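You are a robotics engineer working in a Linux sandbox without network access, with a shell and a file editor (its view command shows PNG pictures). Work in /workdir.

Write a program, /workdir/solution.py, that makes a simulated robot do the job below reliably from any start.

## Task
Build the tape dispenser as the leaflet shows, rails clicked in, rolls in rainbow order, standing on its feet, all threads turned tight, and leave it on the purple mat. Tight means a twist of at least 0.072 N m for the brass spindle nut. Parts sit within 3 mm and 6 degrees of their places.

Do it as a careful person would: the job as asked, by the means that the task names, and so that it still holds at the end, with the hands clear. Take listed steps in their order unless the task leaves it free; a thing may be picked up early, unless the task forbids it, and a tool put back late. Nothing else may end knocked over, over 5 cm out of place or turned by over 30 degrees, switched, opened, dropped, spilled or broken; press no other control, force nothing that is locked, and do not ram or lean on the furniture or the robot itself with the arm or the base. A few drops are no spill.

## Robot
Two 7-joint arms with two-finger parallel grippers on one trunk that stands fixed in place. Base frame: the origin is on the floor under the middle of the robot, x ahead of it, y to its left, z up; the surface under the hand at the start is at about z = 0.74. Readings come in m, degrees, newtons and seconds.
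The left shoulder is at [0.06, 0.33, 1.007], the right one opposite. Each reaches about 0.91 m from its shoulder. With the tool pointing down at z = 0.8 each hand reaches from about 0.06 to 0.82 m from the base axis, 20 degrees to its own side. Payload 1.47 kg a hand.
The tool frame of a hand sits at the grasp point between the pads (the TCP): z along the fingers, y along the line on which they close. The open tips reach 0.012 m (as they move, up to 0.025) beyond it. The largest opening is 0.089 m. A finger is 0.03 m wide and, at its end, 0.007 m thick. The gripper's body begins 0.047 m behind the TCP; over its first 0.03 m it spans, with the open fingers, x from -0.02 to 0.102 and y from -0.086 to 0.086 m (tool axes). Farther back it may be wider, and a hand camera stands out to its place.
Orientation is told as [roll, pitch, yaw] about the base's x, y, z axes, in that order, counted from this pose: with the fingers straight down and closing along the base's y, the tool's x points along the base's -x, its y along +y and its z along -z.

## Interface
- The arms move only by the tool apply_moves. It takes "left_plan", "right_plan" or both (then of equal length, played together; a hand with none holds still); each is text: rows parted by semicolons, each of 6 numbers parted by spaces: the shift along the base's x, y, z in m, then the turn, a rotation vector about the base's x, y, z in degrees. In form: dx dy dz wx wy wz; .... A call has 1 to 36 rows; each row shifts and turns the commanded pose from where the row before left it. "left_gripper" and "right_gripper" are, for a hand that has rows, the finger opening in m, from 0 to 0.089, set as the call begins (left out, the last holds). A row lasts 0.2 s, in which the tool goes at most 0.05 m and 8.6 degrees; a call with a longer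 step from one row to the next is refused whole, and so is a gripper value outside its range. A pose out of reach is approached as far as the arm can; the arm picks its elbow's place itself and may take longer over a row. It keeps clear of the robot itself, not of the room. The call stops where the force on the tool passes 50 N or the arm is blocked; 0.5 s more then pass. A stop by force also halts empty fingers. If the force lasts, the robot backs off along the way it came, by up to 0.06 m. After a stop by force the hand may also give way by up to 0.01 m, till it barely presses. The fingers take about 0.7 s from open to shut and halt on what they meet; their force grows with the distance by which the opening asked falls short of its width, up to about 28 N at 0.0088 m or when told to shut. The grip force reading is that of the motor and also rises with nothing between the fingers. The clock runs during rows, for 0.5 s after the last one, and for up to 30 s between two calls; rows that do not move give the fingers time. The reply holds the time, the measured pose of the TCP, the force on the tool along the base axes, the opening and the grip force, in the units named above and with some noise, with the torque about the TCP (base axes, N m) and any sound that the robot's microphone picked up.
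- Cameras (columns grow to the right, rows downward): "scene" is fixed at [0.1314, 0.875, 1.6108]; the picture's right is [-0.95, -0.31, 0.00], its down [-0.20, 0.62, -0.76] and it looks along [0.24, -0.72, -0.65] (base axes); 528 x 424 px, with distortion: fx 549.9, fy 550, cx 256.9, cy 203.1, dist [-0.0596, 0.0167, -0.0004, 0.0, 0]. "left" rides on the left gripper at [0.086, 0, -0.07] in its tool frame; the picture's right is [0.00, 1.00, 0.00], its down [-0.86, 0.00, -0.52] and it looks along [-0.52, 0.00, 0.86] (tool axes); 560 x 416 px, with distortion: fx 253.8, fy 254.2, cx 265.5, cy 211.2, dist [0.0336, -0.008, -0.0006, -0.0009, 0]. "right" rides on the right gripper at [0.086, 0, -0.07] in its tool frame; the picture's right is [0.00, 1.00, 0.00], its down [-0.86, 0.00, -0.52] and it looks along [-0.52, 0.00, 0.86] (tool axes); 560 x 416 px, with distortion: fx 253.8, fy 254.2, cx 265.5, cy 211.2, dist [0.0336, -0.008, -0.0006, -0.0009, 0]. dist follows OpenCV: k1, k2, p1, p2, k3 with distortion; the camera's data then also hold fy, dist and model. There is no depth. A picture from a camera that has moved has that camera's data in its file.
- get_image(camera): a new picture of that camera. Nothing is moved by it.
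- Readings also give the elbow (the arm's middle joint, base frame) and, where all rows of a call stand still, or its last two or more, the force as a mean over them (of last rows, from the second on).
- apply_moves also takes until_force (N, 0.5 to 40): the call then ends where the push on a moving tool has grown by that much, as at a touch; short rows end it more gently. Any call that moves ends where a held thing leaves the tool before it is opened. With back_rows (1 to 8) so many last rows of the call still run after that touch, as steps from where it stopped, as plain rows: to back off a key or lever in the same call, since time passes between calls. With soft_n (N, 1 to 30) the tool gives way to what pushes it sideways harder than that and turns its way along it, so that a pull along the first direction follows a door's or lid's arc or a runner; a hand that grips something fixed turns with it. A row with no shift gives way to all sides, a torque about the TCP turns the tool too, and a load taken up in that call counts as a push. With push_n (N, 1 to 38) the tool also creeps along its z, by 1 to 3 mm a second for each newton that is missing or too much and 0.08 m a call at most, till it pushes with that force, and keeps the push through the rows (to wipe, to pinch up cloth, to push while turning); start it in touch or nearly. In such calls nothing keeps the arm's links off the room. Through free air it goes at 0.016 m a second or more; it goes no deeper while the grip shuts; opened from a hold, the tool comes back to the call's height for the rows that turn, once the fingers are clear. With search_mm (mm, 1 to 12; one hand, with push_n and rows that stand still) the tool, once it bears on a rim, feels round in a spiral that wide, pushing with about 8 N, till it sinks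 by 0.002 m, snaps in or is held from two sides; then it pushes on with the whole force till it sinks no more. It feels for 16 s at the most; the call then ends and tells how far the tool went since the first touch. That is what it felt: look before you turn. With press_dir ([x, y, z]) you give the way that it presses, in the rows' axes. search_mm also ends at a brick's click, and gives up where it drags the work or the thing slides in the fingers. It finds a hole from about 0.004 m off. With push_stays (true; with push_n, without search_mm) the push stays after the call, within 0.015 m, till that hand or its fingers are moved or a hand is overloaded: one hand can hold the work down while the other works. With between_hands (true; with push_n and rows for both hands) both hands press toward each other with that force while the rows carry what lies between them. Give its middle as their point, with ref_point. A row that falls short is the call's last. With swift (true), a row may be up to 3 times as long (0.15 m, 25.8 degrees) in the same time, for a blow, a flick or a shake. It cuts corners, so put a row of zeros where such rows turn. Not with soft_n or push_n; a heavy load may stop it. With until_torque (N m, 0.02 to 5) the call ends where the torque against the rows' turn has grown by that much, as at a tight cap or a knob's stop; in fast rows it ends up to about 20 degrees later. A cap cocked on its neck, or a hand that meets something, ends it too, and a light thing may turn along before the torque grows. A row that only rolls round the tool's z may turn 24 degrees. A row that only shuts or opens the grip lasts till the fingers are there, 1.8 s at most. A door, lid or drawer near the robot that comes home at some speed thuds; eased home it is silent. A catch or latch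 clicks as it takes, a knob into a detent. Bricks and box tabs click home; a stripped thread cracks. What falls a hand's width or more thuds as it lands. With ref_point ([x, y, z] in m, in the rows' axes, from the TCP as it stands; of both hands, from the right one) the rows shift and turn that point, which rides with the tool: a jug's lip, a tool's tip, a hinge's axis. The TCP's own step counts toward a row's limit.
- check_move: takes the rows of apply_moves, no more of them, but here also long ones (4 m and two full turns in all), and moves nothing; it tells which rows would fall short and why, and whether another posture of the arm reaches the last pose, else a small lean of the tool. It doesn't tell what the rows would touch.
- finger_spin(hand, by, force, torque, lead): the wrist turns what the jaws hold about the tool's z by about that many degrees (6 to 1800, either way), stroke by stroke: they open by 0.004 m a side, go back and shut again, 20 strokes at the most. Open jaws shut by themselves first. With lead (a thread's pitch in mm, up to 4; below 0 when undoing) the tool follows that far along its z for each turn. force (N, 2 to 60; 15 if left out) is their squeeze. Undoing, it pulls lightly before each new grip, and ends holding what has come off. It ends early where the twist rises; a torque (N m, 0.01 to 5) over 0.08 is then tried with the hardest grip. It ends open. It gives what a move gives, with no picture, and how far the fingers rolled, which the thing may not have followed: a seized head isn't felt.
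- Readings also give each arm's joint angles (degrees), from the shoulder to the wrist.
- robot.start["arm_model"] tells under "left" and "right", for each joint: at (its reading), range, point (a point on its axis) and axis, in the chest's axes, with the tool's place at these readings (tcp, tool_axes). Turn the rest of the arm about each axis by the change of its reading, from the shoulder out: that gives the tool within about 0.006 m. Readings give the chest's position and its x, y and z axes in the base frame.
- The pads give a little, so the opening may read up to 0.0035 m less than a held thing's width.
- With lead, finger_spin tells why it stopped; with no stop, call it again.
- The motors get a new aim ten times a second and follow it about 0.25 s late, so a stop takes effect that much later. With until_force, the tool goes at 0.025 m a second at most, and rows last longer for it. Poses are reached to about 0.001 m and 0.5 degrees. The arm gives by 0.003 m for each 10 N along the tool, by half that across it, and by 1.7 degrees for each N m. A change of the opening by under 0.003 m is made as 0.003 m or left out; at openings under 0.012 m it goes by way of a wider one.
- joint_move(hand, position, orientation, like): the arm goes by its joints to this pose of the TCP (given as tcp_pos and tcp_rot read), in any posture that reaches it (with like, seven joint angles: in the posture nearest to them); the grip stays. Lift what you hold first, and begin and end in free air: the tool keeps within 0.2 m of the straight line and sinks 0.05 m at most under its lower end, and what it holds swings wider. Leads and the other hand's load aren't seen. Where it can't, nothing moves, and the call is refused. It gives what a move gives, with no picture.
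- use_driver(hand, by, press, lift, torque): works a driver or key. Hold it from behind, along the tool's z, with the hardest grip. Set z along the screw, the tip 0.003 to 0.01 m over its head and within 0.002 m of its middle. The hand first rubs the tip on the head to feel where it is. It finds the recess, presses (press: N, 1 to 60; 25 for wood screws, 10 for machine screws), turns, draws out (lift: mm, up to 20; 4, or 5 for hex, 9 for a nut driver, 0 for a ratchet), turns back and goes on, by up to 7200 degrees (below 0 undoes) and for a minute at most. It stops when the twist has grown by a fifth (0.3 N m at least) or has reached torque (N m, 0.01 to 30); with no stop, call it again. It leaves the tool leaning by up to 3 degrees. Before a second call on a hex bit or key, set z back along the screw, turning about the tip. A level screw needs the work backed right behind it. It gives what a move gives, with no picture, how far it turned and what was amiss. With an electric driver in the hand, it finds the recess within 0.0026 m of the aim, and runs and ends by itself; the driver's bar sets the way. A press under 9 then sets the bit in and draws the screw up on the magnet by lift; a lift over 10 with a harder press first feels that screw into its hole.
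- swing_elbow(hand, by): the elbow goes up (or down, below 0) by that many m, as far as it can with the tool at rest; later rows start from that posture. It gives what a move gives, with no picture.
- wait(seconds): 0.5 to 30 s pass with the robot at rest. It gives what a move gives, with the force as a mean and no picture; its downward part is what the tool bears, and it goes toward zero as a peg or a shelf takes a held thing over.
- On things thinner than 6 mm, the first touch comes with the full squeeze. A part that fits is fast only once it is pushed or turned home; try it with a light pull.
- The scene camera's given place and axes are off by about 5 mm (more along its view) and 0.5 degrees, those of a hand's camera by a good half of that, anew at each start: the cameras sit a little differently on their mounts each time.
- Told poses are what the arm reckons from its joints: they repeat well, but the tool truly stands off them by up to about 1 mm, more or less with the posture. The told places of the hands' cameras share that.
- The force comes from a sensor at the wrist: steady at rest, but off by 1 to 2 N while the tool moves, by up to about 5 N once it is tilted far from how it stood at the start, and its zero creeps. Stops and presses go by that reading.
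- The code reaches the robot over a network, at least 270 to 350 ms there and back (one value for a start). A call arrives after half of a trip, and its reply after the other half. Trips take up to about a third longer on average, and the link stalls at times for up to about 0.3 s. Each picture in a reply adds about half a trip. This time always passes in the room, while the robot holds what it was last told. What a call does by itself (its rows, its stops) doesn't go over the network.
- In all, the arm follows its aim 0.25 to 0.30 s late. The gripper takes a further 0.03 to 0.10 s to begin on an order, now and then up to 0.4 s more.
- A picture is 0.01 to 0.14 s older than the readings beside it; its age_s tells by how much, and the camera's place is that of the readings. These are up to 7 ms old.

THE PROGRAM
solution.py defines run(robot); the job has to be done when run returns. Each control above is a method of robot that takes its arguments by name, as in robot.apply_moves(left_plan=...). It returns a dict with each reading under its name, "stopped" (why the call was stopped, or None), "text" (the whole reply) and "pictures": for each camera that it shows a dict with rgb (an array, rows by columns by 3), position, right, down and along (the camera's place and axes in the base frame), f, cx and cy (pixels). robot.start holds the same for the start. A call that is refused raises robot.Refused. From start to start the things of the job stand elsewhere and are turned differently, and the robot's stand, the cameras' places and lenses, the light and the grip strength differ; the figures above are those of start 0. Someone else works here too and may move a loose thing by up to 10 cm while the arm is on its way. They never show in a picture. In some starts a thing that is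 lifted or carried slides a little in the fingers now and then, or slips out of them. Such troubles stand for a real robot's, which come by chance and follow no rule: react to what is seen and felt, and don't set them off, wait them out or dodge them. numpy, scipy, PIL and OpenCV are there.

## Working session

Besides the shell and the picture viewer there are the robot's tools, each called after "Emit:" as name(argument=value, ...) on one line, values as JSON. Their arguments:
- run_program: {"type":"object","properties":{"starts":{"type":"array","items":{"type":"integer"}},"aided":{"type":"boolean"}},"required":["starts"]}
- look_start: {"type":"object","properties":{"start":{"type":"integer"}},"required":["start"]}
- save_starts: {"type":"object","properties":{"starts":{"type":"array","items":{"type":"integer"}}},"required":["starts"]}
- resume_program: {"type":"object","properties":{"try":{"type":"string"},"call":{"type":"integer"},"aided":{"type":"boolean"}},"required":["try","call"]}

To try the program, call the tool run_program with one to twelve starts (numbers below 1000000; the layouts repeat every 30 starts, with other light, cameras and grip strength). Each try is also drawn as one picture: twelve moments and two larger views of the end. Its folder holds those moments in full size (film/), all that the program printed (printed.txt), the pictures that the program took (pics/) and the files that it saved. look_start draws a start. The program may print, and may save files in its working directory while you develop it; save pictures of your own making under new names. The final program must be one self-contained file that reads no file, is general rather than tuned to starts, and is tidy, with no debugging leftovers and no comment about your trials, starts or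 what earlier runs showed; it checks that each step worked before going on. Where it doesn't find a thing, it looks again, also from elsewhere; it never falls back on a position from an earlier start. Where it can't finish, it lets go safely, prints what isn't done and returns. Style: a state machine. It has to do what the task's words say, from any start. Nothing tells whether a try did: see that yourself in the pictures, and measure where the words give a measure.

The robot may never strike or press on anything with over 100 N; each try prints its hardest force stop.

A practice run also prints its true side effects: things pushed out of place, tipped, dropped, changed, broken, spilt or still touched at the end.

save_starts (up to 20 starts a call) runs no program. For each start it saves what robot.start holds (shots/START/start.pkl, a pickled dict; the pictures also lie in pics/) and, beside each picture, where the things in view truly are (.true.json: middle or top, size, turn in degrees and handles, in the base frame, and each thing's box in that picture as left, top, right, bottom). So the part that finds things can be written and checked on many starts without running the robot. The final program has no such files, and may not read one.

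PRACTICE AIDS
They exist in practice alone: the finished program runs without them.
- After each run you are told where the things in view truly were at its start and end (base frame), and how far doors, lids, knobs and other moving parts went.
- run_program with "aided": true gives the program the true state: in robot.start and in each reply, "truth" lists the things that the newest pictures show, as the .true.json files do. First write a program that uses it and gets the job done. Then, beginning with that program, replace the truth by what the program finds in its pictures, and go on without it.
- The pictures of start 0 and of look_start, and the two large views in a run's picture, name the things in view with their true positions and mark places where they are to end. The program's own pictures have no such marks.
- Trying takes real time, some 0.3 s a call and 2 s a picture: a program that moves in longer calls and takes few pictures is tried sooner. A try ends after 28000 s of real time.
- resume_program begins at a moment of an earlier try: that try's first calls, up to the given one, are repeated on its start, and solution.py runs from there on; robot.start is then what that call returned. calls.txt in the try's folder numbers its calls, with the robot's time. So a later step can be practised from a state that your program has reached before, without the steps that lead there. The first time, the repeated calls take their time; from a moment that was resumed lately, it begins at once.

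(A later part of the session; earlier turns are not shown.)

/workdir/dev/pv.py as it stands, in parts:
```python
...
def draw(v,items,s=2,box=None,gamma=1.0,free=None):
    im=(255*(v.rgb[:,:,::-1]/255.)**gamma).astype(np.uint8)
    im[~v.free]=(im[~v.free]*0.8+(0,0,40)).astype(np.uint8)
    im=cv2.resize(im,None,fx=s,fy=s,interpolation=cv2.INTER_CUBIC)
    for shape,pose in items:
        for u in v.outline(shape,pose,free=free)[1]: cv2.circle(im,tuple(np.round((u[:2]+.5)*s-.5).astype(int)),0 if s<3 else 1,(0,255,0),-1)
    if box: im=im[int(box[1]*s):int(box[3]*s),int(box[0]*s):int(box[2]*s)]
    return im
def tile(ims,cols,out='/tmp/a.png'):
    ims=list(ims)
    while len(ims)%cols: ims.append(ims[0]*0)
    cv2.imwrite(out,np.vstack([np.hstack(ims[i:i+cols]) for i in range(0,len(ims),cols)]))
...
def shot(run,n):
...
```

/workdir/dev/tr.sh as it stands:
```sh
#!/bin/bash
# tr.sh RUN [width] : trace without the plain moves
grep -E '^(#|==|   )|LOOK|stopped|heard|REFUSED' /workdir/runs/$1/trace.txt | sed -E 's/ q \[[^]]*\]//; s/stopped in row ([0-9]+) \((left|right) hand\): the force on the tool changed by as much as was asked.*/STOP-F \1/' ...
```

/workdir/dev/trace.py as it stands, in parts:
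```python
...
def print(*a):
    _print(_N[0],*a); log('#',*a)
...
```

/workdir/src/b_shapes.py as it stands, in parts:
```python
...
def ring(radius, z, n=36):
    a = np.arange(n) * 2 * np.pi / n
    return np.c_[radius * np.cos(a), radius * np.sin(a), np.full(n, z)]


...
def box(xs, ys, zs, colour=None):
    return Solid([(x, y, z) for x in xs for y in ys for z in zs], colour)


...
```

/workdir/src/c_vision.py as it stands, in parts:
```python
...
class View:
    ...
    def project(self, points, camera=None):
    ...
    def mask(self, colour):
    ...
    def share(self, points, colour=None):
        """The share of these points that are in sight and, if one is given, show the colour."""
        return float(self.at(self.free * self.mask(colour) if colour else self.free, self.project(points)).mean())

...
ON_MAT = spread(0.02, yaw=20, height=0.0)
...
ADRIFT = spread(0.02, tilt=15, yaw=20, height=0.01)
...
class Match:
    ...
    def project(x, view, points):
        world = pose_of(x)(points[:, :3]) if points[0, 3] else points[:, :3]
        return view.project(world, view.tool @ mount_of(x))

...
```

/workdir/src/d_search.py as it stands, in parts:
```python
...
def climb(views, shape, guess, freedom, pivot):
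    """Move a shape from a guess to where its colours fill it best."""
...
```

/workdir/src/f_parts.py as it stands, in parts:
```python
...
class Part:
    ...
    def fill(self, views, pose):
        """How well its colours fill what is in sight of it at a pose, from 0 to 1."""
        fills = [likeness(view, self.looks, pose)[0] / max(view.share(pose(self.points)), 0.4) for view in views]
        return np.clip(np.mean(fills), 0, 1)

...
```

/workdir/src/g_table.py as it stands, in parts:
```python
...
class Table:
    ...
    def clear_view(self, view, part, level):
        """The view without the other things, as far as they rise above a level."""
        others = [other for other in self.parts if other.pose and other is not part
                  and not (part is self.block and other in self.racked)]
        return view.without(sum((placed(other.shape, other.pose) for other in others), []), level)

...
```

```bash
cd /workdir && cat src/i_*.py; cat dev/drop.py dev/d1.py build.sh
```

```text
# -------------------------------------------------------------------- the state machine

# From where to look, as an offset and the camera's side: over the mat, and around where a thing was lost.
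OVER_MAT = ((0, 0.2, 0), (0, -0.2, 0), (0, 0, 0), (0.1, 0.2, 60), (0.1, -0.2, -60), (-0.1, 0.25, -60), (-0.1, -0.25, 60),
            (0, 0.38, 0), (0, -0.38, 0))
AROUND = ((0, 0, 0), (0, 0.1, 70), (0, -0.1, -70), (0.12, 0, 0), (-0.12, 0, 0))
# Where else to feel for a seat, in mm: across the fingers, which is less sure, and along their closing line.
NEAR_MISSES = ((0, 0), (1.5, 0), (-1.5, 0), (0, 1.5), (0, -1.5), (3, 0), (-3, 0))
NUT_TORQUE = 0.125
STROKE = 270
MOST_VISITS = 15


class State(enum.Enum):
    (WAKE, SURVEY, MOVE_FRAME, FETCH, SET_DOWN, FIT, CONFIRM, BRACE, TIGHTEN, STAND, INSPECT, RECOVER, GIVE_UP,
     END) = range(14)


class Builder:
    """Each state is a method of the same name. It gives the next state, or None for whatever is next to do."""

    def __init__(self, robot):
        self.table = Table()
        self.hands = Hands(robot, self.table)
        self.link, self.frame = self.hands.link, self.table.frame
        self.left, self.right = self.hands.arms
        self.approved = None

    def run(self, state=State.WAKE):
        visits = collections.Counter()
        while state is not State.END:
            try:
                state = getattr(self, state.name.lower())() or self.next_state()
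            except Setback as setback:
                print(f"Setback: {setback}.")
                state = State.RECOVER
            visits[state, len(self.table.to_fit)] += 1
            if visits[state, len(self.table.to_fit)] > MOST_VISITS:
                state = State.GIVE_UP

    @property
    def carrier(self):
        return next((arm for arm in self.hands.arms if arm.load), None)

    def next_state(self):
        """The first thing that is still to do."""
        table, part = self.table, next(iter(self.table.to_fit), None)
        if any(thing.lost for thing in table.needed):
            return State.SURVEY
        if self.carrier:
            return State.MOVE_FRAME if self.frame.held else State.FIT if self.seating(self.carrier) else State.SET_DOWN
        if self.frame.pose.tilt > 45:
            return State.INSPECT
        if part in table.rolls + [table.plate] and table.at_seat(part):
            return State.CONFIRM
        if self.left.bracing:
            return State.STAND if not part else State.TIGHTEN if table.at_seat(part) else State.FETCH
        if not self.well_placed():
            return State.MOVE_FRAME
        return State.BRACE if not part or (part is table.nut and self.nut_is_handy()) else State.FETCH

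    # Looking around

    def wake(self):
        for arm in self.hands.arms:
            view = arm.view(self.link.robot.start["pictures"][arm.hand])
            arm.mount = calibrate([view])[0].pose
            self.table.note_mat(view)
        for arm in self.hands.arms:
            arm.jump(arm.rest.raised(0.03))
            arm.go(arm.rest)

    def lookouts(self):
        """Poses from which to search: around where a needed thing was lost, then all over the mat."""
        area = self.table.mat if len(self.table.mat) else np.array([arm.rest.p[:2] + (0.15, 0) for arm in self.hands.arms])
        low, high = area.min(0), area.max(0)
        rounds = [(part.last_seen(part.anchors[0])[:2], AROUND) for part in self.table.needed if part.lost and part.last_seen]
        for centre, offsets in rounds + [((low + high) / 2, OVER_MAT)]:
            for dx, dy, side in offsets:
                camera = vec(*np.clip(centre + (dx, dy), low, high), 1.02)
                yield Pose(camera - 0.06 * turn(EZ * side) @ EX, tool_axes(side, 17))

    def survey(self):
        table = self.table
        wanted = [part for part in table.parts if part in table.needed or not part.last_seen]
        for lookout in self.lookouts():
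            arms = [arm for arm in self.hands.arms if not arm.bracing and arm.reaches(lookout)]
            if arms:
                arm = min(arms, key=lambda arm: arm.distance(lookout.p) + 0.1 * self.hands.parked(arm) - bool(arm.load))
                self.hands.travel(arm, lookout, None if arm.load else FULL_OPEN)
                view = self.hands.look(arm)
                table.note_mat(view)
                table.refresh(view)
                if not any(part.lost for part in wanted):
                    return
        for part in table.needed:
            if part.lost:
                for other in set(table.look_alikes(part)) - set(table.racked):
                    other.lose()
                raise Setback(f"the {part.name} is nowhere to be seen")

    # Where the frame stands

    def workable(self, pose, margin):
        """Whether both hands can build on a frame that stands so, and the left one can tip it."""
        table, grasp, path = self.table, self.frame.rails_grasp(pose), self.frame.tipping(pose)
        obstacles = table.obstacles(self.frame, *table.to_fit)
        tools = [grasp.backed(0.08), grasp.backed(0.04), grasp] + [step @ pose.inverse() @ grasp for step in path[6::6]]
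        return (0.28 < self.right.distance(pose.p) < 0.65 - margin and self.left.distance(pose.p) < 0.64 - margin
                and min(table.inside_mat(point) for point in path[-1](FOOTPRINT)) > 0.015 + margin
                and min(clearance(ENVELOPE, step, obstacles) for step in path[::6]) > 0.012 + margin
                and min(clearance(gripper(FULL_OPEN), tool, obstacles) for tool in tools) > 0.01 + margin
                and self.left.reaches(*tools))

    def well_placed(self):
        """Whether the frame stands at a workable place, or has only been nudged from one."""
        pose, before = self.frame.pose, self.approved
        if before and norm(pose.p - before.p) < 0.008 and abs(wrap(pose.yaw - before.yaw)) < 5:
            return True
        self.approved = pose if self.workable(pose, 0.0) else None
        return self.approved is not None

    def work_place(self):
        """A workable place for the frame near where it is."""
        for point in self.table.free_places((self.frame.pose or self.frame.last_seen).p, self.hands.arms, self.frame)[:300]:
            for off in (20, 5, 35):
                place = Pose(point, turn(EZ * (self.left.kinematics.heading(Pose(point)) + off)))
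                if self.workable(place, 0.012):
                    return place
        raise Setback("there is no free place for the frame")

    def move_frame(self):
        frame, place = self.frame, self.work_place()
        if not frame.held:
            arms = sorted(self.hands.arms, key=lambda arm: arm.distance(frame.pose.p) - 0.1 * (arm is self.right))
            arm, grasp = self.hands.choose_grasp(frame, [(arm, wrap(frame.pose.yaw - place.yaw) / 2) for arm in arms])
            self.hands.take(arm, frame, grasp)
        self.hands.put_down(self.carrier, place @ self.carrier.grip.inverse())
        self.approved = place

    # Bringing a part to the frame

    def fetch(self):
        part = self.table.to_fit[0]
        arms = sorted((arm for arm in self.hands.arms if not arm.bracing), key=lambda arm: 0.04 * self.hands.parked(arm)
                      + max(arm.distance(part.pose.p), arm.distance(self.frame.pose.p)))
        sides = [(arm, self.fitting_side(arm, part)) for arm in arms]
        crowded = norm((part.pose(part.points) - self.frame.pose.p)[:, :2]).min() < ELBOW_ROOM - 0.01
        if crowded and not self.left.bracing and not self.hands.best_grasp(part, sides):
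            return State.MOVE_FRAME
        arm, grasp = self.hands.choose_grasp(part, sides)
        if arm.tuned:
            self.hands.take(arm, part, grasp)
        else:
            self.hands.tune_camera(arm)

    def fitting_side(self, arm, part):
        """The side of its heading on which the arm best has its camera to fit a part."""
        off = self.frame.pose.yaw - arm.kinematics.heading(self.frame.pose)
        if part is self.table.nut:
            return STROKE / 2
        return wrap(off + bearing(part.seat.p)) if part in self.table.rails else wrap(off, 180)

    def seating(self, arm):
        """The load's pose at its seat, in the frame's own frame; None if it cannot be fitted as it is held."""
        part, pose = arm.load, self.frame.pose
        if abs(arm.skew) > part.most_skew or (part is self.table.nut and not self.left.bracing):
            return None
        point = vec(*part.seat.p[:2], max(part.seat.p[2], min(part.entry, 0.08)))
        tools = [pose @ Pose(point, turn(EZ * spin)) @ arm.grip.inverse() for spin in part.spins]
        tool = self.hands.easiest(arm, tools, self.fitting_side(arm, part), gripper(part.width + 0.008))
        return tool and Pose(part.seat.p, pose.R.T @ tool.R @ arm.grip.R)

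    def set_down(self):
        """Put the load on a free place, as nearly as it goes in the way in which it is best taken."""
        arm = self.carrier
        part, solids = arm.load, arm.solids(arm.width + arm.load.play)
        wish = self.frame.pose((0, -0.17, 0)) if part is self.table.nut and self.frame.pose else arm.held.p
        lean = np.clip(arm.skew - np.copysign(part.laid_tilt, arm.skew), -20, 45)
        for point in self.table.free_places(wish, self.hands.arms)[:100:4]:
            tools = [arm.facing(point, side, lean) for side in (-90, 90, -45, 45)]
            tools = [tool.shifted(point - (tool @ arm.grip)(part.anchors[0])) for tool in tools]
            tools = [tool.raised(MAT_TOP - lowest(solids, tool)) for tool in tools]
            goal = self.hands.easiest(arm, tools, arm.side(arm.target), solids)
            if goal:
                return self.hands.put_down(arm, goal)
        raise Setback(f"there is no free place for the {part.name}")

    # Fitting the parts

    def fit(self):
        """Hold the load over its seat, measure it and the frame, and put it on."""
        arm, frame = self.carrier, self.frame
        part, seat, planned = arm.load, self.seating(arm), frame.pose

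        def over(height):
            return frame.pose @ seat.raised(height - seat.p[2]) @ arm.grip.inverse()

        hover = over(part.entry + 0.016)
        self.hands.travel(arm, hover.shifted(-part.standoff * turn(EZ * side_of(hover.R)) @ EX))
        view = arm.look()
        self.hands.gauge(arm, view)
        self.table.follow([self.hands.unblocked(arm, view)], frame)
        if norm(over(part.entry + 0.016).p - hover.p) < 0.01 and abs(wrap(frame.pose.yaw - planned.yaw)) < 10:
            arm.go(over(part.entry + 0.016), over(part.entry + 0.008), step=0.02, still=0)
            {Rail: self.fit_rail, Roll: self.fit_roll, Plate: self.fit_plate, Nut: self.fit_nut}[type(part)](arm, part, over)

    def insert(self, arm, over, start, goal, within, force, step):
        """Feel the load down from one height toward another until it gets below a third."""
        for miss in NEAR_MISSES:
            offset = turn(EZ * side_of(arm.target.R)) @ vec(*miss, 0) / 1000
            arm.aim(over(start).shifted(offset), arm.grip.p)
            arm.feel(over(goal).shifted(offset), force, step)
            if arm.held.p[2] - MAT_TOP < within:
                return
            arm.go(over(start).shifted(offset), step=0.005, still=0)
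        raise Setback(f"the {arm.load.name} does not go on")

    def press(self, arm, travel):
        """Press down step by step until something snaps. The fingers may sink by so much at most."""
        touch = arm.target
        for depth in np.arange(0.006, 0.03, 0.002):
            arm.go(touch.raised(-depth), step=0.002)
            sunk = touch.p[2] - arm.pose.p[2]
            if "snap" in self.link.sounds or sunk > travel or arm.reading("wrist_force")[2] > 38:
                break
        arm.go(touch.raised(-sunk), step=0.004, still=0)

    def fit_rail(self, arm, rail, over):
        """Push it home by its shaft or, where the fingers slide on that, by its upper shoulder."""
        self.link.sounds = ""
        self.insert(arm, over, rail.entry + 0.003, RAIL_SEAT - 0.001, 0.009, 8, 0.0015)
        self.press(arm, 0.004)
        arm.release(0.008)
        if "snap" not in self.link.sounds and abs(arm.skew) < 10:
            arm.go(Pose((*arm.target.p[:2], MAT_TOP + SPINDLE_SHOULDER + 0.003 + tip_reach(0.008)), arm.target.R))
            arm.set_jaws(0.0)
            self.press(arm, 0.007)
            arm.set_jaws(0.02)
        if "snap" not in self.link.sounds:
            raise Setback(f"the {rail.name} has not clicked in")
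        self.table.attach(rail)

    def fit_roll(self, arm, roll, over):
        deepest = SPINDLE_TOP - 0.043 - (over(0).p[2] - MAT_TOP)
        self.insert(arm, over, SPINDLE_TOP - 0.015, max(roll.seat.p[2] + 0.001, deepest), 0.112, 5, 0.004)
        arm.release(0.008)
        roll.pose = self.frame.pose @ roll.seat

    def fit_plate(self, arm, plate, over):
        self.insert(arm, over, SPINDLE_TOP - 0.006, SPINDLE_SHOULDER - 0.003, 0.124, 5, 0.0015)
        arm.release(plate.play)
        plate.pose = self.frame.pose @ plate.seat

    def confirm(self):
        """See from above that the part lies on its seat."""
        table, frame, part = self.table, self.frame, self.table.to_fit[0]
        arm = min(self.hands.arms, key=lambda arm: norm(arm.pose.p - frame.pose.p))
        self.hands.travel(arm, Pose(frame.pose((0, 0, 0.195)), tool_axes(side_of(arm.target.R))))
        views = [self.hands.look(arm)]
        if not (table.settle(part, [table.rate(views, part, frame.pose @ part.seat, PERCHED)]) and table.at_seat(part)):
            part.lose()
            raise Setback(f"the {part.name} is not on its seat")
        table.attach(part)
        table.follow(views, frame)

    # The nut

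    def nut_is_handy(self):
        """Whether the nut is on the spindle, or stands where the right hand gets it while the left one braces."""
        nut = self.table.nut
        off = self.frame.pose.inverse()(nut.pose.p)
        beside = off[1] < -0.05 and norm(off[:2]) > 0.12 and self.right.distance(nut.pose.p) < 0.66
        return self.table.at_seat(nut) or (beside and nut.pose.tilt < 15)

    def brace(self):
        """Hold the frame by both rails, so that it does not turn with the nut."""
        arm, frame = self.left, self.frame
        for distance in (0.08, APPROACH):
            planned = frame.rails_grasp(frame.pose)
            if distance > APPROACH:
                self.hands.travel(arm, planned.backed(distance), FULL_OPEN)
            else:
                arm.go(planned.backed(0.08), planned.backed(distance), step=0.02, still=2)
            self.table.follow([self.hands.look(arm)], frame)
            if norm(frame.rails_grasp(frame.pose).p - planned.p) > 0.008 or not self.well_placed():
                raise Setback("the frame is not where it was")
        self.hands.close_on(arm, frame.rails_grasp(frame.pose), RAILS_WIDTH, "pair of rails")
        arm.bracing = True

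    def fit_nut(self, arm, nut, over):
        self.insert(arm, over, SPINDLE_TOP + 0.003, SPINDLE_TOP - 0.007, SPINDLE_TOP - 0.0015, 3, 0.001)
        arm.screw(arm.side(arm.target) + STROKE / 2, 8, 0.0015, arm.held.p)
        if not arm.feel(arm.target.raised(0.006), 4, step=0.001):
            raise Setback("the nut has not caught the thread")
        arm.release(0.01)
        nut.pose = nut.last_seen

    def regrip(self, arm, nut):
        """Turn the open hand back, and take the nut anew."""
        def grasp():
            return Pose(self.frame.pose(nut.seat.p + EZ * (0.003 + tip_reach(nut.width))), tool_axes(side_of(arm.target.R)))

        if norm(arm.target.p - grasp().p) > 0.015:
            self.hands.travel(arm, arm.facing(overhead(grasp()).p, STROKE / 2), nut.width + 0.01)
            self.table.follow([self.hands.look(arm)], self.frame)
        arm.go(grasp(), step=0.01, opening=nut.width + 0.01, still=3)
        arm.screw(arm.side(arm.target) - STROKE / 2, 23.5)
        arm.set_jaws(0.0)
        if abs(arm.width - nut.width) > 0.003:
            nut.lose()
            raise Setback("the nut is not between the fingers")

    def tighten(self):
        arm, nut = self.right, self.table.nut
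        for _ in range(12):
            self.regrip(arm, nut)
            idle = arm.reading("torque")[2]
            if arm.screw(STROKE, 5, NUT_PITCH * STROKE / 360, until_torque=0.06) and self.twist(arm, idle):
                self.table.attach(nut)
                return self.hands.withdraw(arm)
            if abs(self.left.width - RAILS_WIDTH) > 0.004:
                raise Setback("the rails have slipped out of the left hand")
        raise Setback("the nut does not get tight")

    def twist(self, arm, idle):
        """Turn on by degrees. Tells whether the nut bears the wanted torque in two readings at rest."""
        before = 0.0
        for _ in range(20):
            arm.play([arm.target.turned(-EZ)] * 4)
            torque = arm.reading("torque")[2] - idle
            if torque >= NUT_TORQUE and before >= NUT_TORQUE - 0.03:
                return True
            before = torque
        return False

    # Onto its feet

    def stand(self):
        arm, frame = self.left, self.frame
        self.hands.park(self.right)
        path, arm.bracing = frame.tipping(frame.pose), False
        arm.seize(frame, arm.pose.inverse() @ frame.pose)
        arm.go(*[step @ arm.grip.inverse() for step in path], step=0.02)
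        self.hands.put_down(arm)

    def inspect(self):
        """The dispenser has been seen on its feet. See that these are on the mat, and clear the hands."""
        for arm in self.hands.arms:
            self.hands.park(arm)
        if min(self.table.inside_mat(point) for point in self.frame.pose(FOOTPRINT)) > 0:
            print("Done: the dispenser stands on its feet on the mat.")
        else:
            print("Not done: the dispenser is built and on its feet, but not wholly on the mat.")
        return State.END

    # When something goes wrong

    def recover(self):
        self.hands.withdraw(self.right)
        if not (self.left.bracing and self.right.load and self.frame.pose):
            self.hands.withdraw(self.left)

    def give_up(self):
        """Let go of everything on the mat, clear the hands and tell what is missing."""
        steps = [lambda: self.carrier and self.set_down(), lambda: self.carrier and self.hands.put_down(self.carrier)]
        steps += [functools.partial(step, arm) for step in (self.hands.withdraw, self.hands.park) for arm in (self.right, self.left)]
        for step in steps:
            with contextlib.suppress(Setback):
                step()
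        missing = [f"fit the {part.name}" for part in self.table.to_fit] + ["see the dispenser stand on its feet"]
        print(f"Not done: {', '.join(missing)}.")
        return State.END


def run(robot):
    Builder(robot).run()
# ---- dev: lets go of parts on purpose, to exercise the recovery
DROPS={}; STOP_AFTER=[None]
_route=Hands.route
def _r(self,arm,goal,opening=None):
    if arm.load and DROPS.get(arm.load.name):
        frac=DROPS[arm.load.name].pop(0)
        if frac is not None:
            def cut(*path,**kw):
                del arm.go
                k=max(1,int(round(min(frac,1)*len(path)))); arm.go(*path[:k],**kw)
                if frac>1: arm.go(arm.target.shifted(arm.load.standoff*(frac-1)*turn(EZ*side_of(arm.target.R))@EX))
                print('DROP',arm.load.name,'%.2f'%frac,arm.held.p)
                for w in(min(arm.width+0.03,FULL_OPEN),None,0.0):
                    arm.link.call('apply_moves',**{arm.hand+'_plan':';'.join(['0 0 0 0 0 0']*4)},**({} if w is None else {arm.hand+'_gripper':w}))
                arm.check_load()
            arm.go=cut
    return _route(self,arm,goal,opening)
Hands.route=_r
_attach=Table.attach
class _Stop(Exception): pass
def _a(self,part):
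    _attach(self,part)
    if part.name==STOP_AFTER[0]: raise _Stop
Table.attach=_a
_run=run
def run(robot):
    plan(np.random.default_rng(int(abs(sum(robot.start['left_tcp_pos']))*1e4)))
    try: _run(robot)
    except _Stop: pass
def plan(rng):
    DROPS['first rail']=[rng.uniform(0.1,1)]; DROPS['second rail']=[rng.uniform(0.1,1)]; STOP_AFTER[0]='second rail'
#!/bin/bash
# build.sh [dev [extra files]] : concatenates src into solution.py
cd /workdir
python - "$@" <<'P'
import glob,sys
s="\n\n\n".join(open(f).read().strip("\n") for f in sorted(glob.glob("src/[a-z]_*.py")))+"\n"
if sys.argv[1:]:
    s+=open("dev/trace.py").read()
    for f in sys.argv[2:]: s+="\n"+open(f).read()
open("solution.py","w").write(s)
compile(s,"solution.py","exec")
P
```

```bash
cd /workdir && cat dev/pv.py; cat /tmp/u11.py; cat dev/trace.py; ls runs | tail -12; cat dev/plan.py
```

```text
import pickle,glob,json,os,sys,time
for _f in sorted(glob.glob('/workdir/src/[a-z]_*.py')): exec(compile(open(_f).read(),_f,'exec'))
np.set_printoptions(precision=4,suppress=True,linewidth=170)
NOM=Pose((0.086,0,-0.07),Rotation.from_matrix(np.array([[0,1,0],[-0.8563,0,-0.5165],[-0.5165,0,0.8563]]).T).as_matrix())
def toolof(L,h): return Pose(L[h+'_tcp_pos'],Rotation.from_euler('xyz',L[h+'_tcp_rot'],degrees=True).as_matrix()@TOOL_DOWN)
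def load(run,i,mount=NOM):
    d=pickle.load(open(f'/workdir/runs/{run}/v%02d.pkl'%i,'rb')); h=d['cam']
    v=View(d['pic'],toolof(d['last'],h),d['last'][h+'_width'],mount); v.rgb=d['pic']['rgb']; v.d=d; return v
def startview(s,h):
    d=pickle.load(open(f'/workdir/shots/{s}/start.pkl','rb'))
    v=View(d['pictures'][h],toolof(d,h),d[h+'_width'],NOM); v.rgb=d['pictures'][h]['rgb']; return v
def mstr(m):
    e=NOM.inverse()@m; return '%s %s'%(np.round(e.p*1000,2),np.round(rotvec_of(e.R),2))
def draw(v,items,s=2,box=None,gamma=1.0,free=None):
    im=(255*(v.rgb[:,:,::-1]/255.)**gamma).astype(np.uint8)
    im[~v.free]=(im[~v.free]*0.8+(0,0,40)).astype(np.uint8)
    im=cv2.resize(im,None,fx=s,fy=s,interpolation=cv2.INTER_CUBIC)
    for shape,pose in items:
        for u in v.outline(shape,pose,free=free)[1]: cv2.circle(im,tuple(np.round((u[:2]+.5)*s-.5).astype(int)),0 if s<3 else 1,(0,255,0),-1)
    if box: im=im[int(box[1]*s):int(box[3]*s),int(box[0]*s):int(box[2]*s)]
    return im
def tile(ims,cols,out='/tmp/a.png'):
    ims=list(ims)
    while len(ims)%cols: ims.append(ims[0]*0)
    cv2.imwrite(out,np.vstack([np.hstack(ims[i:i+cols]) for i in range(0,len(ims),cols)]))
def rundir(run):
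    return glob.glob('/workdir/runs/%s*'%run)[0] if not os.path.isdir('/workdir/runs/'+run) else '/workdir/runs/'+run
def looks(run): return [int(f[-7:-4]) for f in sorted(glob.glob(rundir(run)+'/v???.pkl'))]
def table_of(st):
    t=Table(); t.mat=np.array(st['mat'],np.float32); P=lambda x: x and Pose(*x)
    names={p.name:p for p in t.parts}
    for k in st['fitted']: t.to_fit.remove(names[k]); t.frame.attach(names[k])
    for p in t.parts: p.pose=P(st['parts'][p.name]); p.last_seen=P(st['seen'][p.name]); p.stray=p.name in st.get('stray',())
    t.racked={p:o for p,o in t.racked.items() if p.name in st['racked']}
    t.names=names
    return t
def shot(run,n):
    R=rundir(run); d=pickle.load(open(R+'/v%03d.pkl'%n,'rb'))
    pngs=sorted((f for f in glob.glob(R+'/pics/*.png') if not os.path.basename(f).startswith('000_')),key=lambda f:int(os.path.basename(f).split('_')[0]))
    pngs=pngs[-len(looks(run)):]
    rgb=cv2.imread(pngs[looks(run).index(n)])[:,:,::-1].copy()
    a=d['state']['arms'][d['hand']]
    v=View(dict(d['pic'],rgb=rgb),Pose(*d['tool']),d['width'],Pose(*a['mount'])); v.rgb=rgb; v.d=d
    v.table=table_of(d['state']); v.load=a['load'] and v.table.names[a['load']]; v.grip=a['load'] and Pose(*a['grip'])
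    if v.load: v.load.held=True
    return v
def dots(v,outs,s=2,box=None,gamma=1.0):
    im=draw(v,[],s,None,gamma)
    for o in outs:
        if len(o[0]):
            dist,st=v.edges(o[1],o[2],o[3],1.5)
            for u,dd,ss in zip(o[1],dist,st): cv2.circle(im,tuple(np.round((u[:2]+.5)*s-.5).astype(int)),1,(0,255,0) if abs(dd)<.8 and ss>.008 else (0,0,255),-1)
    if box: im=im[int(box[1]*s):int(box[3]*s),int(box[0]*s):int(box[2]*s)]
    return im
exec(open('/tmp/u2.py').read())
ims=[]; R='023_start9'
ns=looks(R)
for n in(25,295,302,305,311,314):
    v=shot(R,n); nxt=shot(R,ns[ns.index(n)+1]).table; r=v.table.rails[0 if n<100 else 1]
    p=v.tool@v.grip if v.load else (nxt.rails[1].pose or nxt.rails[1].last_seen)
    im=draw(v,[(r.shape,p)],1.25); ims.append(im)
tile(ims,3)


# ---- dev trace
import pickle as _pk, traceback as _tb, time as _time
np.set_printoptions(precision=4, suppress=True, linewidth=200)
_log=open('trace.txt','w'); _N=[0]; _print=print; _B=[]
def log(*a): _print(*a,file=_log,flush=True)
def print(*a):
    _print(_N[0],*a); log('#',*a)
_call=Link.call
def _c(self,control,**kw):
    _N[0]+=1
    try: r=_call(self,control,**kw)
    except Setback as e:
        log(_N[0],'REFUSED',e); raise
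    L=self.readings
    h=kw.get('hand') or ('left' if 'left_plan' in kw else 'right')
    opts={k:v for k,v in kw.items() if not k.endswith('_plan') and k not in('position','orientation','like','hand')}
    n=kw.get(h+'_plan','').count(';')+1
    extra=[l[:400] for l in L['text'].split('\n') if not l.startswith(('left_','right_','chest','time',"left joints","right joints","stopped in row"))]
    log(_N[0],'t%.0f'%L['time'],control[:5],h[0],n,opts,L[h+'_tcp_pos'],L[h+'_tcp_rot'],'F',L[h+'_wrist_force'],'T',L[h+'_torque'],'w',L[h+'_width'],L[h+'_grip_force'],'q',np.round(L[h+'_joint angles']).astype(int).tolist(),(r or '')[:400],extra or '')
    return r
Link.call=_c
_P=lambda p: None if p is None else (p.p,p.R)
def _state(b):
    t=b.table
    return dict(parts={p.name:_P(p.pose) for p in t.parts},seen={p.name:_P(p.last_seen) for p in t.parts},fitted=[p.name for p in t.frame.fitted],racked=[p.name for p in t.racked],mat=t.mat,approved=_P(b.approved),stray=[p.name for p in t.parts if p.stray],
        arms={a.hand:dict(mount=_P(a.mount),tuned=a.tuned,load=a.load and a.load.name,grip=_P(a.grip),span=a.span,bracing=a.bracing,target=_P(a.target)) for a in b.hands.arms})
_TN={'first rail':'tape rail','second rail':'tape rail','nut':'brass spindle nut','frame':'dispenser frame','end plate':'end plate'}
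_T=[None]; _FP=cloud(FRAME[:1]+FRAME[-1:])
def _cmp(part,pose):
    T=_T[0]
    if not T or pose is None: return ''
    name=_TN.get(part.name,part.name.replace(' roll',' washi roll'))
    pts=part.points if part.name!='frame' else _FP
    c=pose(pts.min(0)/2+pts.max(0)/2)
    ts=[t for t in T if t['name']==name and 'centre' in t]
    if not ts: return '(unseen)'
    t=min(ts,key=lambda t:norm(t['centre']-c))
    return 'err %s tilt %s/%.1f'%(np.round((t['centre']-c)*1000,1),t['tilt'],pose.tilt)+(' yaw %s/%.1f'%(t['yaw']+90,pose.yaw) if not isinstance(part,Round) else '')
_look=Arm.look
def _l(self):
    _N[0]+=1
    r=self.link.robot.get_image(camera=self.hand); pic=r['pictures'][self.hand]
    v=self.view(pic); T=r.get('truth'); _T[0]=T['things'] if isinstance(T,dict) else T
    _pk.dump(dict(pic={k:x for k,x in pic.items() if k!='rgb'},hand=self.hand,tool=_P(v.tool),width=v.opening,truth=_T[0],readings={k:x for k,x in self.link.readings.items() if k not in('pictures','truth')},state=_state(_B[0])),open('v%03d.pkl'%_N[0],'wb'))
    log(_N[0],'LOOK',self.hand,self.load and self.load.name,_cmp(self.load,self.held) if self.load else '')
    return v
Arm.look=_l
_init=Builder.__init__
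def _i(self,robot):
    _B.append(self); _init(self,robot)
    _pk.dump({k:x for k,x in robot.start.items() if k!='pictures'},open('start.pkl','wb'))
Builder.__init__=_i
def _wrap_state(name):
    f=getattr(Builder,name)
    def g(self):
        log('==',name.upper(),'after call',_N[0],'t%.0f'%self.link.readings['time'],'cpu %.0f'%_time.process_time())
        _pk.dump(dict(state=_state(self),next=name),open('s%03d.pkl'%_N[0],'wb'))
        return f(self)
    setattr(Builder,name,g)
for _s in State:
    if hasattr(Builder,_s.name.lower()): _wrap_state(_s.name.lower())
_fit=fit; _M=[]
def fit(*a,**k):
    _M.append(_fit(*a,**k)); return _M[-1]
_follow=Table.follow; _R=[]
_settle=Table.settle
def _se(self,part,rated):
    b=part.pose; ok=_settle(self,part,rated)
    if ok or part.last_seen or b: log('   settle',part.name,ok,' '.join('%.2f'%m for m,_ in rated[:1]+sorted(rated[1:],key=lambda e:-e[0])[:2]),'raw %.2f'%_R[0] if b and _R else '',('moved %s'%np.round((part.pose.p-b.p)*1000,1) if b else part.pose.p) if ok else '',_cmp(part,part.pose) if ok else '')
    _R.clear(); return ok
Table.settle=_se
def _wr(c):
    f=c.rate
    def g(self,*a):
        r=f(self,*a); _R.append(r[0]); return r
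    c.rate=g
for _k in (Part,Rail,Frame): _wr(_k)
_lose=Part.lose
def _lo(self,near=None):
    if _tb.extract_stack(limit=2)[0].name not in('take','seize','unload'): log('   LOSE',self.name)
    _lose(self,near)
Part.lose=_lo
_gauge=Hands.gauge
def _g(self,arm,view):
    b=arm.grip; part=arm.load; _M.clear(); e0=_cmp(part,arm.held)
    try: _gauge(self,arm,view)
    finally:
        g=arm.grip
        log('   gauge',part.name,' '.join('%.2f'%m.support for m in _M),_M[0].count,np.round((g(part.pivot)-b(part.pivot))*1000,1),np.round(rotvec_of(g.R@b.R.T),1),_cmp(part,arm.held))
Hands.gauge=_g
_cal=calibrate
def calibrate(*a):
    m,p=_cal(*a); e=CAMERA_MOUNT.inverse()@m.pose
    log('   calibrate %.2f %d'%(m.support,m.count),np.round(e.p*1000,1),np.round(rotvec_of(e.R),2)); return m,p
020_start2
020_start7
021_start1
022_start11
022_start14
022_start20
022_start29
022_start3
022_start8
023_start25
023_start4
023_start9
exec(open('/workdir/dev/pv.py').read())
class Fake:
    def __init__(s,st): s.start=st
def world(k):
    st=pickle.load(open(f'/workdir/shots/{k}/start.pkl','rb')); T={}
    for c in('scene','left','right'):
        for t in json.load(open(f'/workdir/shots/{k}/pics/000_{c}.true.json'))['things']: T.setdefault(t['name'],t)
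    b=Builder(Fake(st)); t=b.table; m=T['purple mat']; M=Pose(m['top'],turn(EZ*(m['yaw']+90)))
    t.mat=M([(x,y,0) for x,y in((-.18,-.395),(.18,-.395),(.18,.395),(-.18,.395))])[:,:2].astype(np.float32)
    def at(name,off=0,rel=None):
        if name not in T: return M@Pose(rel)
        e=T[name]; P=Pose((*e['centre'][:2],MAT_TOP),turn(EZ*(e['yaw']+90))); return P@Pose((0,off,0))
    t.frame.pose=at('dispenser frame',0.003); t.plate.pose=at('end plate',0.003,(0,-0.18,0)); t.nut.pose=at('brass spindle nut',0,(0.007,-0.3,0))
    for r in t.rolls: r.pose=at(r.looks[0].colour+' washi roll')
    t.spare.pose=at("black washi roll"); t.place(t.block,M@Pose((0.118,-0.25,0)))
    return b
def dry(b,out):
    t=b.table; H=b.hands
    if not b.well_placed():
        pl=b.work_place(); f=t.frame
        arms=sorted(H.arms,key=lambda arm: arm.distance(f.pose.p)-0.1*(arm is b.right))
        arm,g=H.choose_grasp(f,[(a,wrap(f.pose.yaw-pl.yaw)/2) for a in arms]); out.append('move '+arm.hand[0]+('' if arm.reaches(pl@f.pose.inverse()@g) else ' UNREACH')); f.pose=pl
    pl=t.frame.pose; s=''
    for p in list(t.to_fit):
        if p is t.nut:
            if not b.nut_is_handy(): out.append('UNHANDY')
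            b.left.bracing=True; g=t.frame.rails_grasp(pl); b.link.readings=dict(b.link.readings,left_tcp_pos=g.p,left_tcp_rot=Rotation.from_matrix(g.R@TOOL_DOWN).as_euler('xyz',degrees=True),left_width=0.078)
        arms=sorted((a for a in H.arms if not a.bracing),key=lambda a:max(a.distance(p.pose.p),a.distance(pl.p)))
        arm,g=H.choose_grasp(p,[(a,b.fitting_side(a,p)) for a in arms])
        arm.load,arm.grip=p,g.inverse()@p.pose; p.pose=None; t.racked.pop(p,None)
        seat=b.seating(arm)
        s+=' %s%d>%s'%(arm.hand[0],arm.side(g),'%d'%arm.side(pl@seat@arm.grip.inverse()) if seat else 'NONE')+('!%d'%arm.skew if abs(arm.skew)>1 else '')
        arm.load=None; t.to_fit.remove(p); t.frame.attach(p)
    out.append('L %.2f R %.2f'%(b.left.distance(pl.p),b.right.distance(pl.p))+s)
if __name__=='__main__':
  for k in map(int,sys.argv[1:] or range(30)):
    b=world(k); t0=time.time(); out=[]
    try: dry(b,out)
    except Setback as e: out.append(str(e))
    print(k,'%.1fs'%(time.time()-t0),*out)
```

```bash
cd /workdir && cat /tmp/u2.py; cat > /tmp/w1.py <<'E'
exec(open('/tmp/u2.py').read())
ims=[]
for R,n in(('023_start9',295),('023_start9',302),('023_start9',305),('023_start25',28)):
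    v=shot(R,n); t=v.table; r=t.rails[1] if R.endswith('9') else t.rails[0]
    print(R,n,r.pose and (r.pose.p,r.pose.axis),[ (x['centre'],x['tilt'],x['yaw']) for x in v.d['truth'] if x['name']=='tape rail'])
    g=r.pose or r.last_seen
    for fr in(ON_MAT,ADRIFT):
        cv=t.clear_view(v,r,g(r.points)[:,2].max()+0.004)
        pose=climb([cv],r.looks,g,fr,r.anchors[0])
        print('  fill %.2f'%r.fill([cv],pose),'ten',cv.share(pose(ring(0.002,0.004)),'dark'),cv.share(pose(ring(0.002,0.004))),'moved',(pose.p-g.p)*1000,pose.tilt)
    c=v.project(g(r.anchors[0])); box=(max(0,c[0]-110),max(0,c[1]-90),max(0,c[0]-110)+220,max(0,c[1]-90)+180)
    im=draw(v,[(r.looks,pose)],3,[int(b) for b in box]); im=cv2.resize(im,(660,540)); ims.append(im)
    m=np.dstack([v.mask('steel'),v.mask('dark'),v.mask('black')])*255
    m=m[int(box[1]):int(box[3]),int(box[0]):int(box[2])].astype(np.uint8); ims.append(cv2.resize(m,(660,540),interpolation=cv2.INTER_NEAREST))
tile([ims[i] for i in(0,2,4,6,1,3,5,7)],4)
E
python /tmp/w1.py; dev/tr.sh 023_start9 200 | sed -n '/^29[0-9] /,/^315 /p' | head -70
```

```text
exec(open('/workdir/dev/pv.py').read())
TN={'first rail':'tape rail','second rail':'tape rail','nut':'brass spindle nut','frame':'dispenser frame','end plate':'end plate'}
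FP=cloud(FRAME[:1]+FRAME[-1:])
def cmp(v,part,pose):
    T=v.d['truth']
    if not T or pose is None: return ''
    name=TN.get(part.name,part.name.replace(' roll',' washi roll'))
    pts=part.points if part.name!='frame' else FP
    c=pose(pts.min(0)/2+pts.max(0)/2)
    ts=[t for t in T if t['name']==name and 'centre' in t]
    if not ts: return '(unseen)'
    t=min(ts,key=lambda t:norm(t['centre']-c))
    return 'err %s tilt %s/%.1f'%(np.round((t['centre']-c)*1000,1),t['tilt'],pose.tilt)+(' yaw %s/%.1f'%(t['yaw']+90,pose.yaw) if not isinstance(part,Round) else '')
def gauge(v,tag):
    part,guess,closing=v.load,v.tool@v.grip,v.tool.R[:,1]
    o=dict(axes=np.c_[np.cross(closing,guess.axis),closing,guess.axis],pivot=part.pivot)
    best=fit([v],part.shape,guess,part.slack,**o)
    sl=max((fit([v],part.shape,guess.turned(closing*a,guess(part.pivot)),SLID,reaches=(14,8,5,3,2,1.5),**o) for a in(0,-10,10)),key=lambda m:m.merit(20))
    f=v.table.frame; m,p=v.table.rate([v.without(placed(part.shape,best.pose))],f,f.pose,ON_MAT)
    print(tag,part.name,'pre',cmp(v,part,guess)[:22],'| %.2f'%best.support,cmp(v,part,best.pose),'| %.2f'%sl.support,cmp(v,part,sl.pose),'| frame %.2f'%m,cmp(v,f,p)[:22])
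if __name__=='__main__' and len(sys.argv)>1:
  for R in sys.argv[2:]:
    for n in looks(R):
        d=pickle.load(open(rundir(R)+'/v%03d.pkl'%n,'rb')); l=d['state']['arms'][d['hand']]['load']
        if l and (sys.argv[1]=='all' or l in sys.argv[1]): gauge(shot(R,n),R[3:]+' %d'%n)
023_start9 295 None [([0.497, -0.043, 0.819], 0, 104.0), ([0.457, -0.268, 0.758], 90, 90.0)]
  fill 0.00 ten 0.0 1.0 moved [0. 0. 0.] 0.19988934318116802
  fill 0.00 ten 0.0 1.0 moved [0. 0. 0.] 0.19988934318116802
295 LOOK right None 
   settle second rail True 0.77 0.71  [ 0.5192 -0.2688  0.758 ] err [ 0.8  0.3 -0.2] tilt 90/90.0
== FETCH after call 295 t457 cpu 7
298 LOOK left None 
   settle frame True 0.93 raw 0.93 moved [-3.3  0.4  0. ] err [ 0.3  1.  -0.5] tilt 0/0.0 yaw -2.0/-1.6
300 LOOK left None 
   settle frame True 0.94 raw 0.94 moved [0.8 1.2 0. ] err [-0.5 -0.2 -0.5] tilt 0/0.0 yaw -2.0/-1.3
   calibrate 0.95 1023 [-0.2  1.1  0.3] [-0.23  0.14  0.39]
== FETCH after call 300 t473 cpu 8
302 LOOK left None 
   settle second rail False 0.00 raw 0.00  
   LOSE second rail
# Setback: the second rail is not where it was.
== RECOVER after call 302 t477 cpu 9
== SURVEY after call 302 t477 cpu 9
305 LOOK right None 
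   settle second rail True 0.73 0.77 0.75  [ 0.1684 -0.2111  0.758 ] err [ 289.6 -119.8   -0.2] tilt 90/90.0
== FETCH after call 305 t487 cpu 10
308 LOOK left None 
   settle second rail False 0.00 raw 0.30  
   LOSE second rail
# Setback: the second rail is not where it was.
== RECOVER after call 308 t497 cpu 11
== SURVEY after call 308 t497 cpu 11
311 LOOK right None 
   settle second rail True 0.69 0.65  [ 0.16   -0.3728  0.758 ] err [297.8  41.8  -0.2] tilt 90/90.0
== FETCH after call 311 t506 cpu 13
314 LOOK left None 
   settle second rail True 0.65 0.78 0.72 raw 0.71 moved [  3.7 153.9   0. ] err [ 313.5 -108.8   -0.2] tilt 90/90.0
316 LOOK left None 
   settle second rail False 0.00 raw 0.57  
   LOSE second rail
# Setback: the second rail is not where it was.
== RECOVER after call 316 t523 cpu 15
== SURVEY after call 316 t523 cpu 15
319 LOOK right None 
   settle second rail True 0.69 0.69 0.65  [ 0.1555 -0.3537  0.758 ] err [297.8  22.8  -0.2] tilt 90/90.0
== FETCH after call 319 t533 cpu 17
322 LOOK left None 
   settle second rail False 0.00 raw 0.64  
   LOSE second rail
# Setback: the second rail is not where it was.
== RECOVER after call 322 t545 cpu 17
== SURVEY after call 322 t545 cpu 17
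# Setback: the right hand did not get through.
== RECOVER after call 325 t556 cpu 17
== SURVEY after call 325 t556 cpu 17
# Setback: the right hand did not get through.
== RECOVER after call 327 t558 cpu 17
== SURVEY after call 327 t558 cpu 17
# Setback: the right hand did not get through.
== RECOVER after call 329 t560 cpu 17
== SURVEY after call 329 t560 cpu 17
# Setback: the right hand did not get through.
== RECOVER after call 331 t563 cpu 17
== SURVEY after call 331 t563 cpu 17
# Setback: the right hand did not get through.
== RECOVER after call 333 t565 cpu 17
== SURVEY after call 333 t565 cpu 17
# Setback: the right hand did not get through.
== RECOVER after call 335 t567 cpu 17
== SURVEY after call 335 t567 cpu 17
# Setback: the right hand did not get through.
== RECOVER after call 337 t569 cpu 17
== SURVEY after call 337 t569 cpu 17
# Setback: the right hand did not get through.
== RECOVER after call 339 t571 cpu 17
== SURVEY after call 339 t571 cpu 17
# Setback: the right hand did not get through.
== RECOVER after call 341 t574 cpu 17Traceback (most recent call last):
  File "/tmp/w1.py", line 4, in <module>
    v=shot(R,n); t=v.table; r=t.rails[1] if R.endswith('9') else t.rails[0]
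  File "<string>", line 43, in shot
  File "/workdir/src/c_vision.py", line 29, in __init__
    self.free = self.unhidden(sum(fingers(opening), []))
                                  ~~~~~~~^^^^^^^^^
  File "/workdir/src/b_shapes.py", line 134, in fingers
    box((-0.0062, 0.0062), across(0.0022, 0.0154), (root, tip - 0.0106), "dark")]
    ~~~^^^^^^^^^^^^^^^^^^^^^^^^^^^^^^^^^^^^^^^^^^^^^^^^^^^^^^^^^^^^^^^^^^^^^^^^^
TypeError: 'tuple' object is not callable
```

View /tmp/a.png

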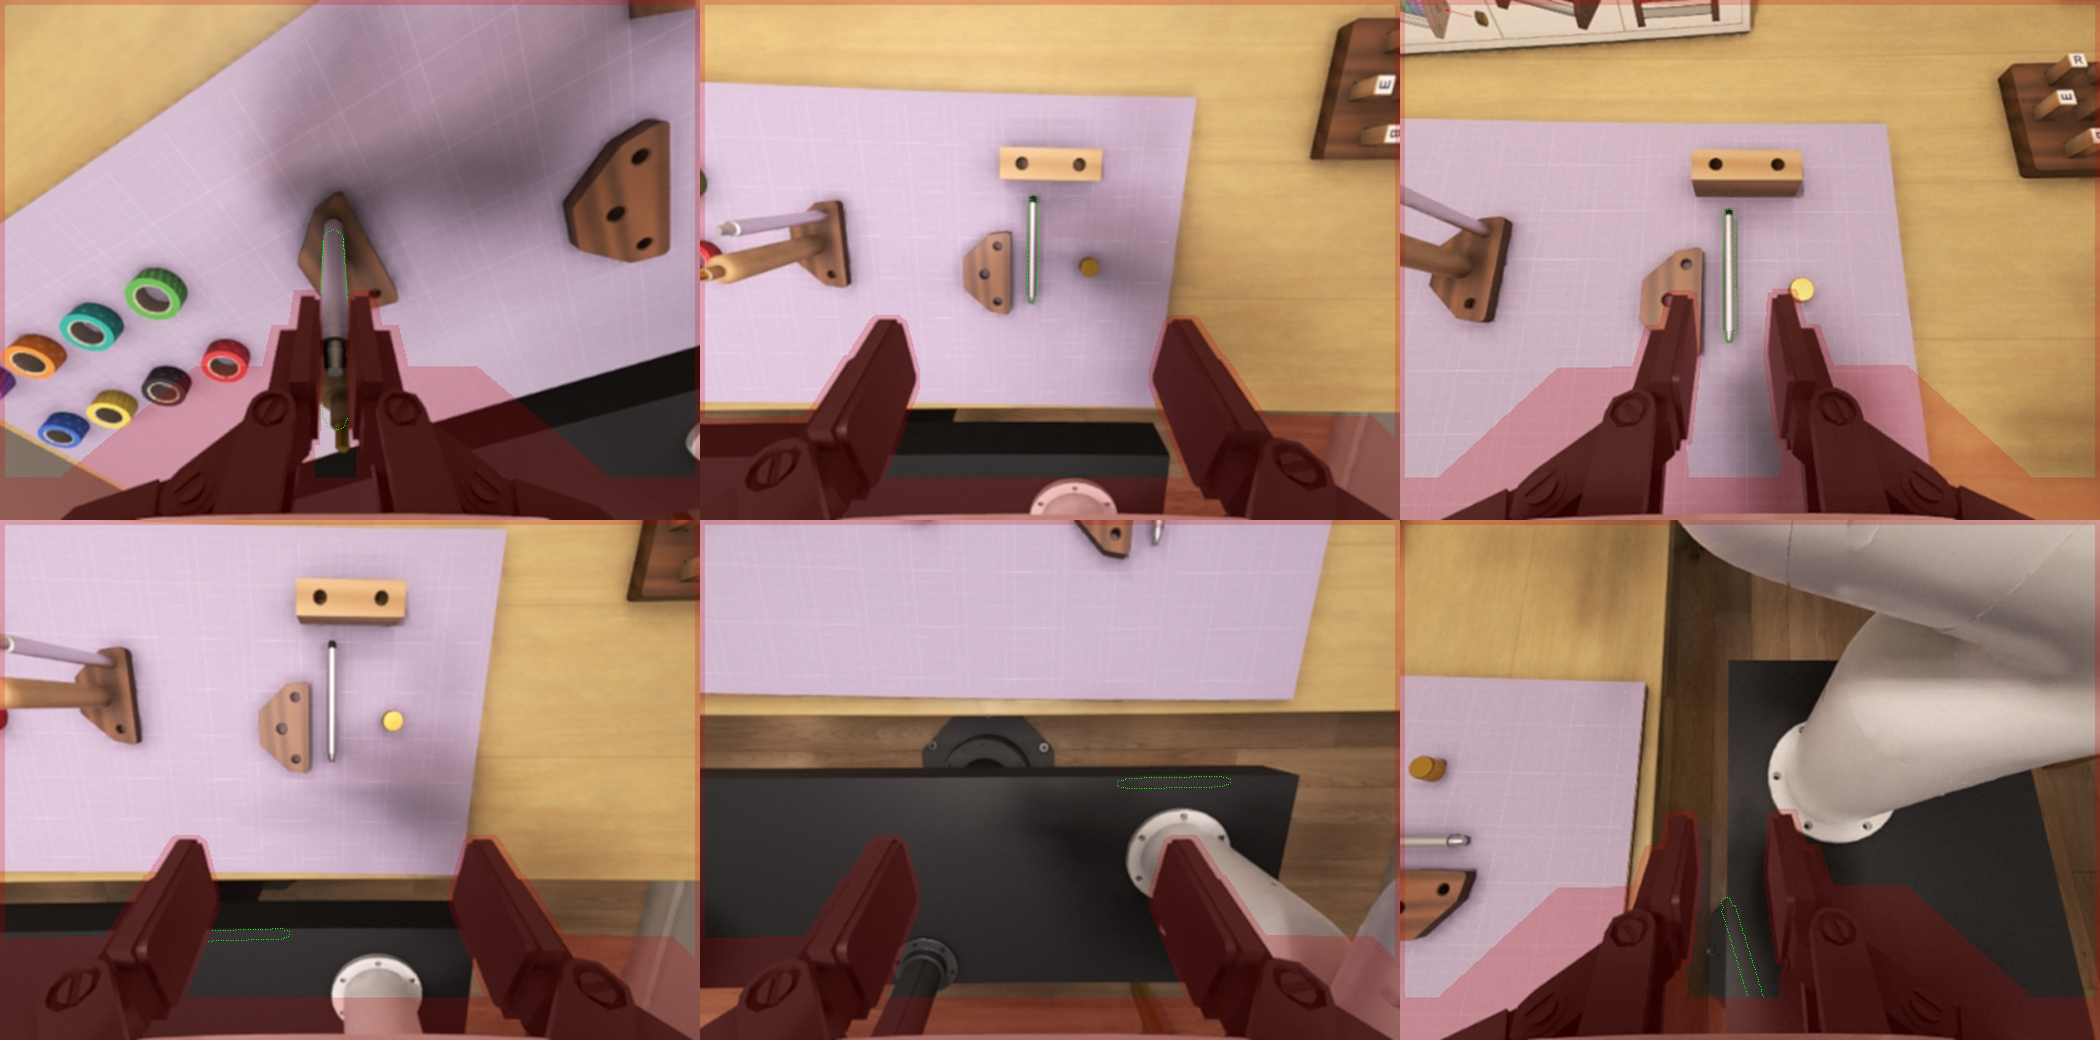

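```bash
cd /workdir && cat > /tmp/w1.py <<'E'
exec(open('/tmp/u2.py').read())
ims=[]
for R,n in(('023_start9',295),('023_start9',302),('023_start9',305),('023_start25',28)):
    v=shot(R,n); t=v.table; r=t.rails[1] if R.endswith('9') else t.rails[0]
    print(R,n,r.pose and (r.pose.p,r.pose.axis),[ (x['centre'],x['tilt'],x['yaw']) for x in v.d['truth'] if x['name']=='tape rail'])
    g=r.pose or r.last_seen
    if n==295: g=shot(R,302).table.rails[1].pose
    for fr in(ON_MAT,ADRIFT):
        cv=t.clear_view(v,r,g(r.points)[:,2].max()+0.004)
        pose=climb([cv],r.looks,g,fr,r.anchors[0])
        print('  fill %.2f'%r.fill([cv],pose),'ten',cv.share(pose(ring(0.002,0.004)),'dark'),cv.share(pose(ring(0.002,0.004))),'moved',(pose.p-g.p)*1000,pose.tilt)
    c=v.project(g(r.anchors[0])); bx=(max(0,c[0]-110),max(0,c[1]-90),max(0,c[0]-110)+220,max(0,c[1]-90)+180)
    im=draw(v,[(r.looks,pose)],3,[int(b) for b in bx]); im=cv2.resize(im,(495,405)); ims.append(im)
    m=np.dstack([v.mask('steel'),v.mask('dark'),v.mask('black')])*255
    m=m[int(bx[1]):int(bx[3]),int(bx[0]):int(bx[2])].astype(np.uint8); ims.append(cv2.resize(m,(495,405),interpolation=cv2.INTER_NEAREST))
tile([ims[i] for i in(0,2,4,6,1,3,5,7)],4)
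E
python /tmp/w1.py
```

```text
023_start9 295 None [([0.497, -0.043, 0.819], 0, 104.0), ([0.457, -0.268, 0.758], 90, 90.0)]
  fill 0.67 ten 1.0 1.0 moved [0.0011 0.3382 0.    ] 90.0
  fill 0.67 ten 1.0 1.0 moved [-0.1395  0.0608 -1.576 ] 88.4636908806573
023_start9 302 (array([ 0.5192, -0.2688,  0.758 ]), array([-1.    ,  0.0061,  0.    ])) [([0.497, -0.043, 0.819], 0, 104.0), ([0.457, -0.268, 0.758], 90, 90.0)]
  fill 0.78 ten 0.3055555522441864 1.0 moved [0.1461 0.031  0.    ] 90.0
  fill 0.78 ten 0.25 1.0 moved [-0.2439  0.8236  0.8345] 90.2362128683816
023_start9 305 None [([0.497, -0.043, 0.819], 0, 104.0), ([0.457, -0.268, 0.758], 90, 90.0)]
  fill 0.63 ten 0.8611111044883728 1.0 moved [0.3386 1.4237 0.    ] 90.0
  fill 0.63 ten 0.9166666865348816 1.0 moved [ 0.4878  1.3705 -0.9836] 89.16205545685892
023_start25 28 (array([ 0.5545, -0.1585,  0.758 ]), array([ 0.993 , -0.1178,  0.    ])) [([0.616, -0.166, 0.758], 90, 83.0), ([0.582, -0.35, 0.819], 0, 93.0)]
  fill 0.85 ten 0.2777777910232544 1.0 moved [ 0.1797 -0.9435  0.    ] 90.0
  fill 0.85 ten 0.1388888955116272 1.0 moved [ 0.7078 -0.6923 -0.1336] 89.4473359834549
```

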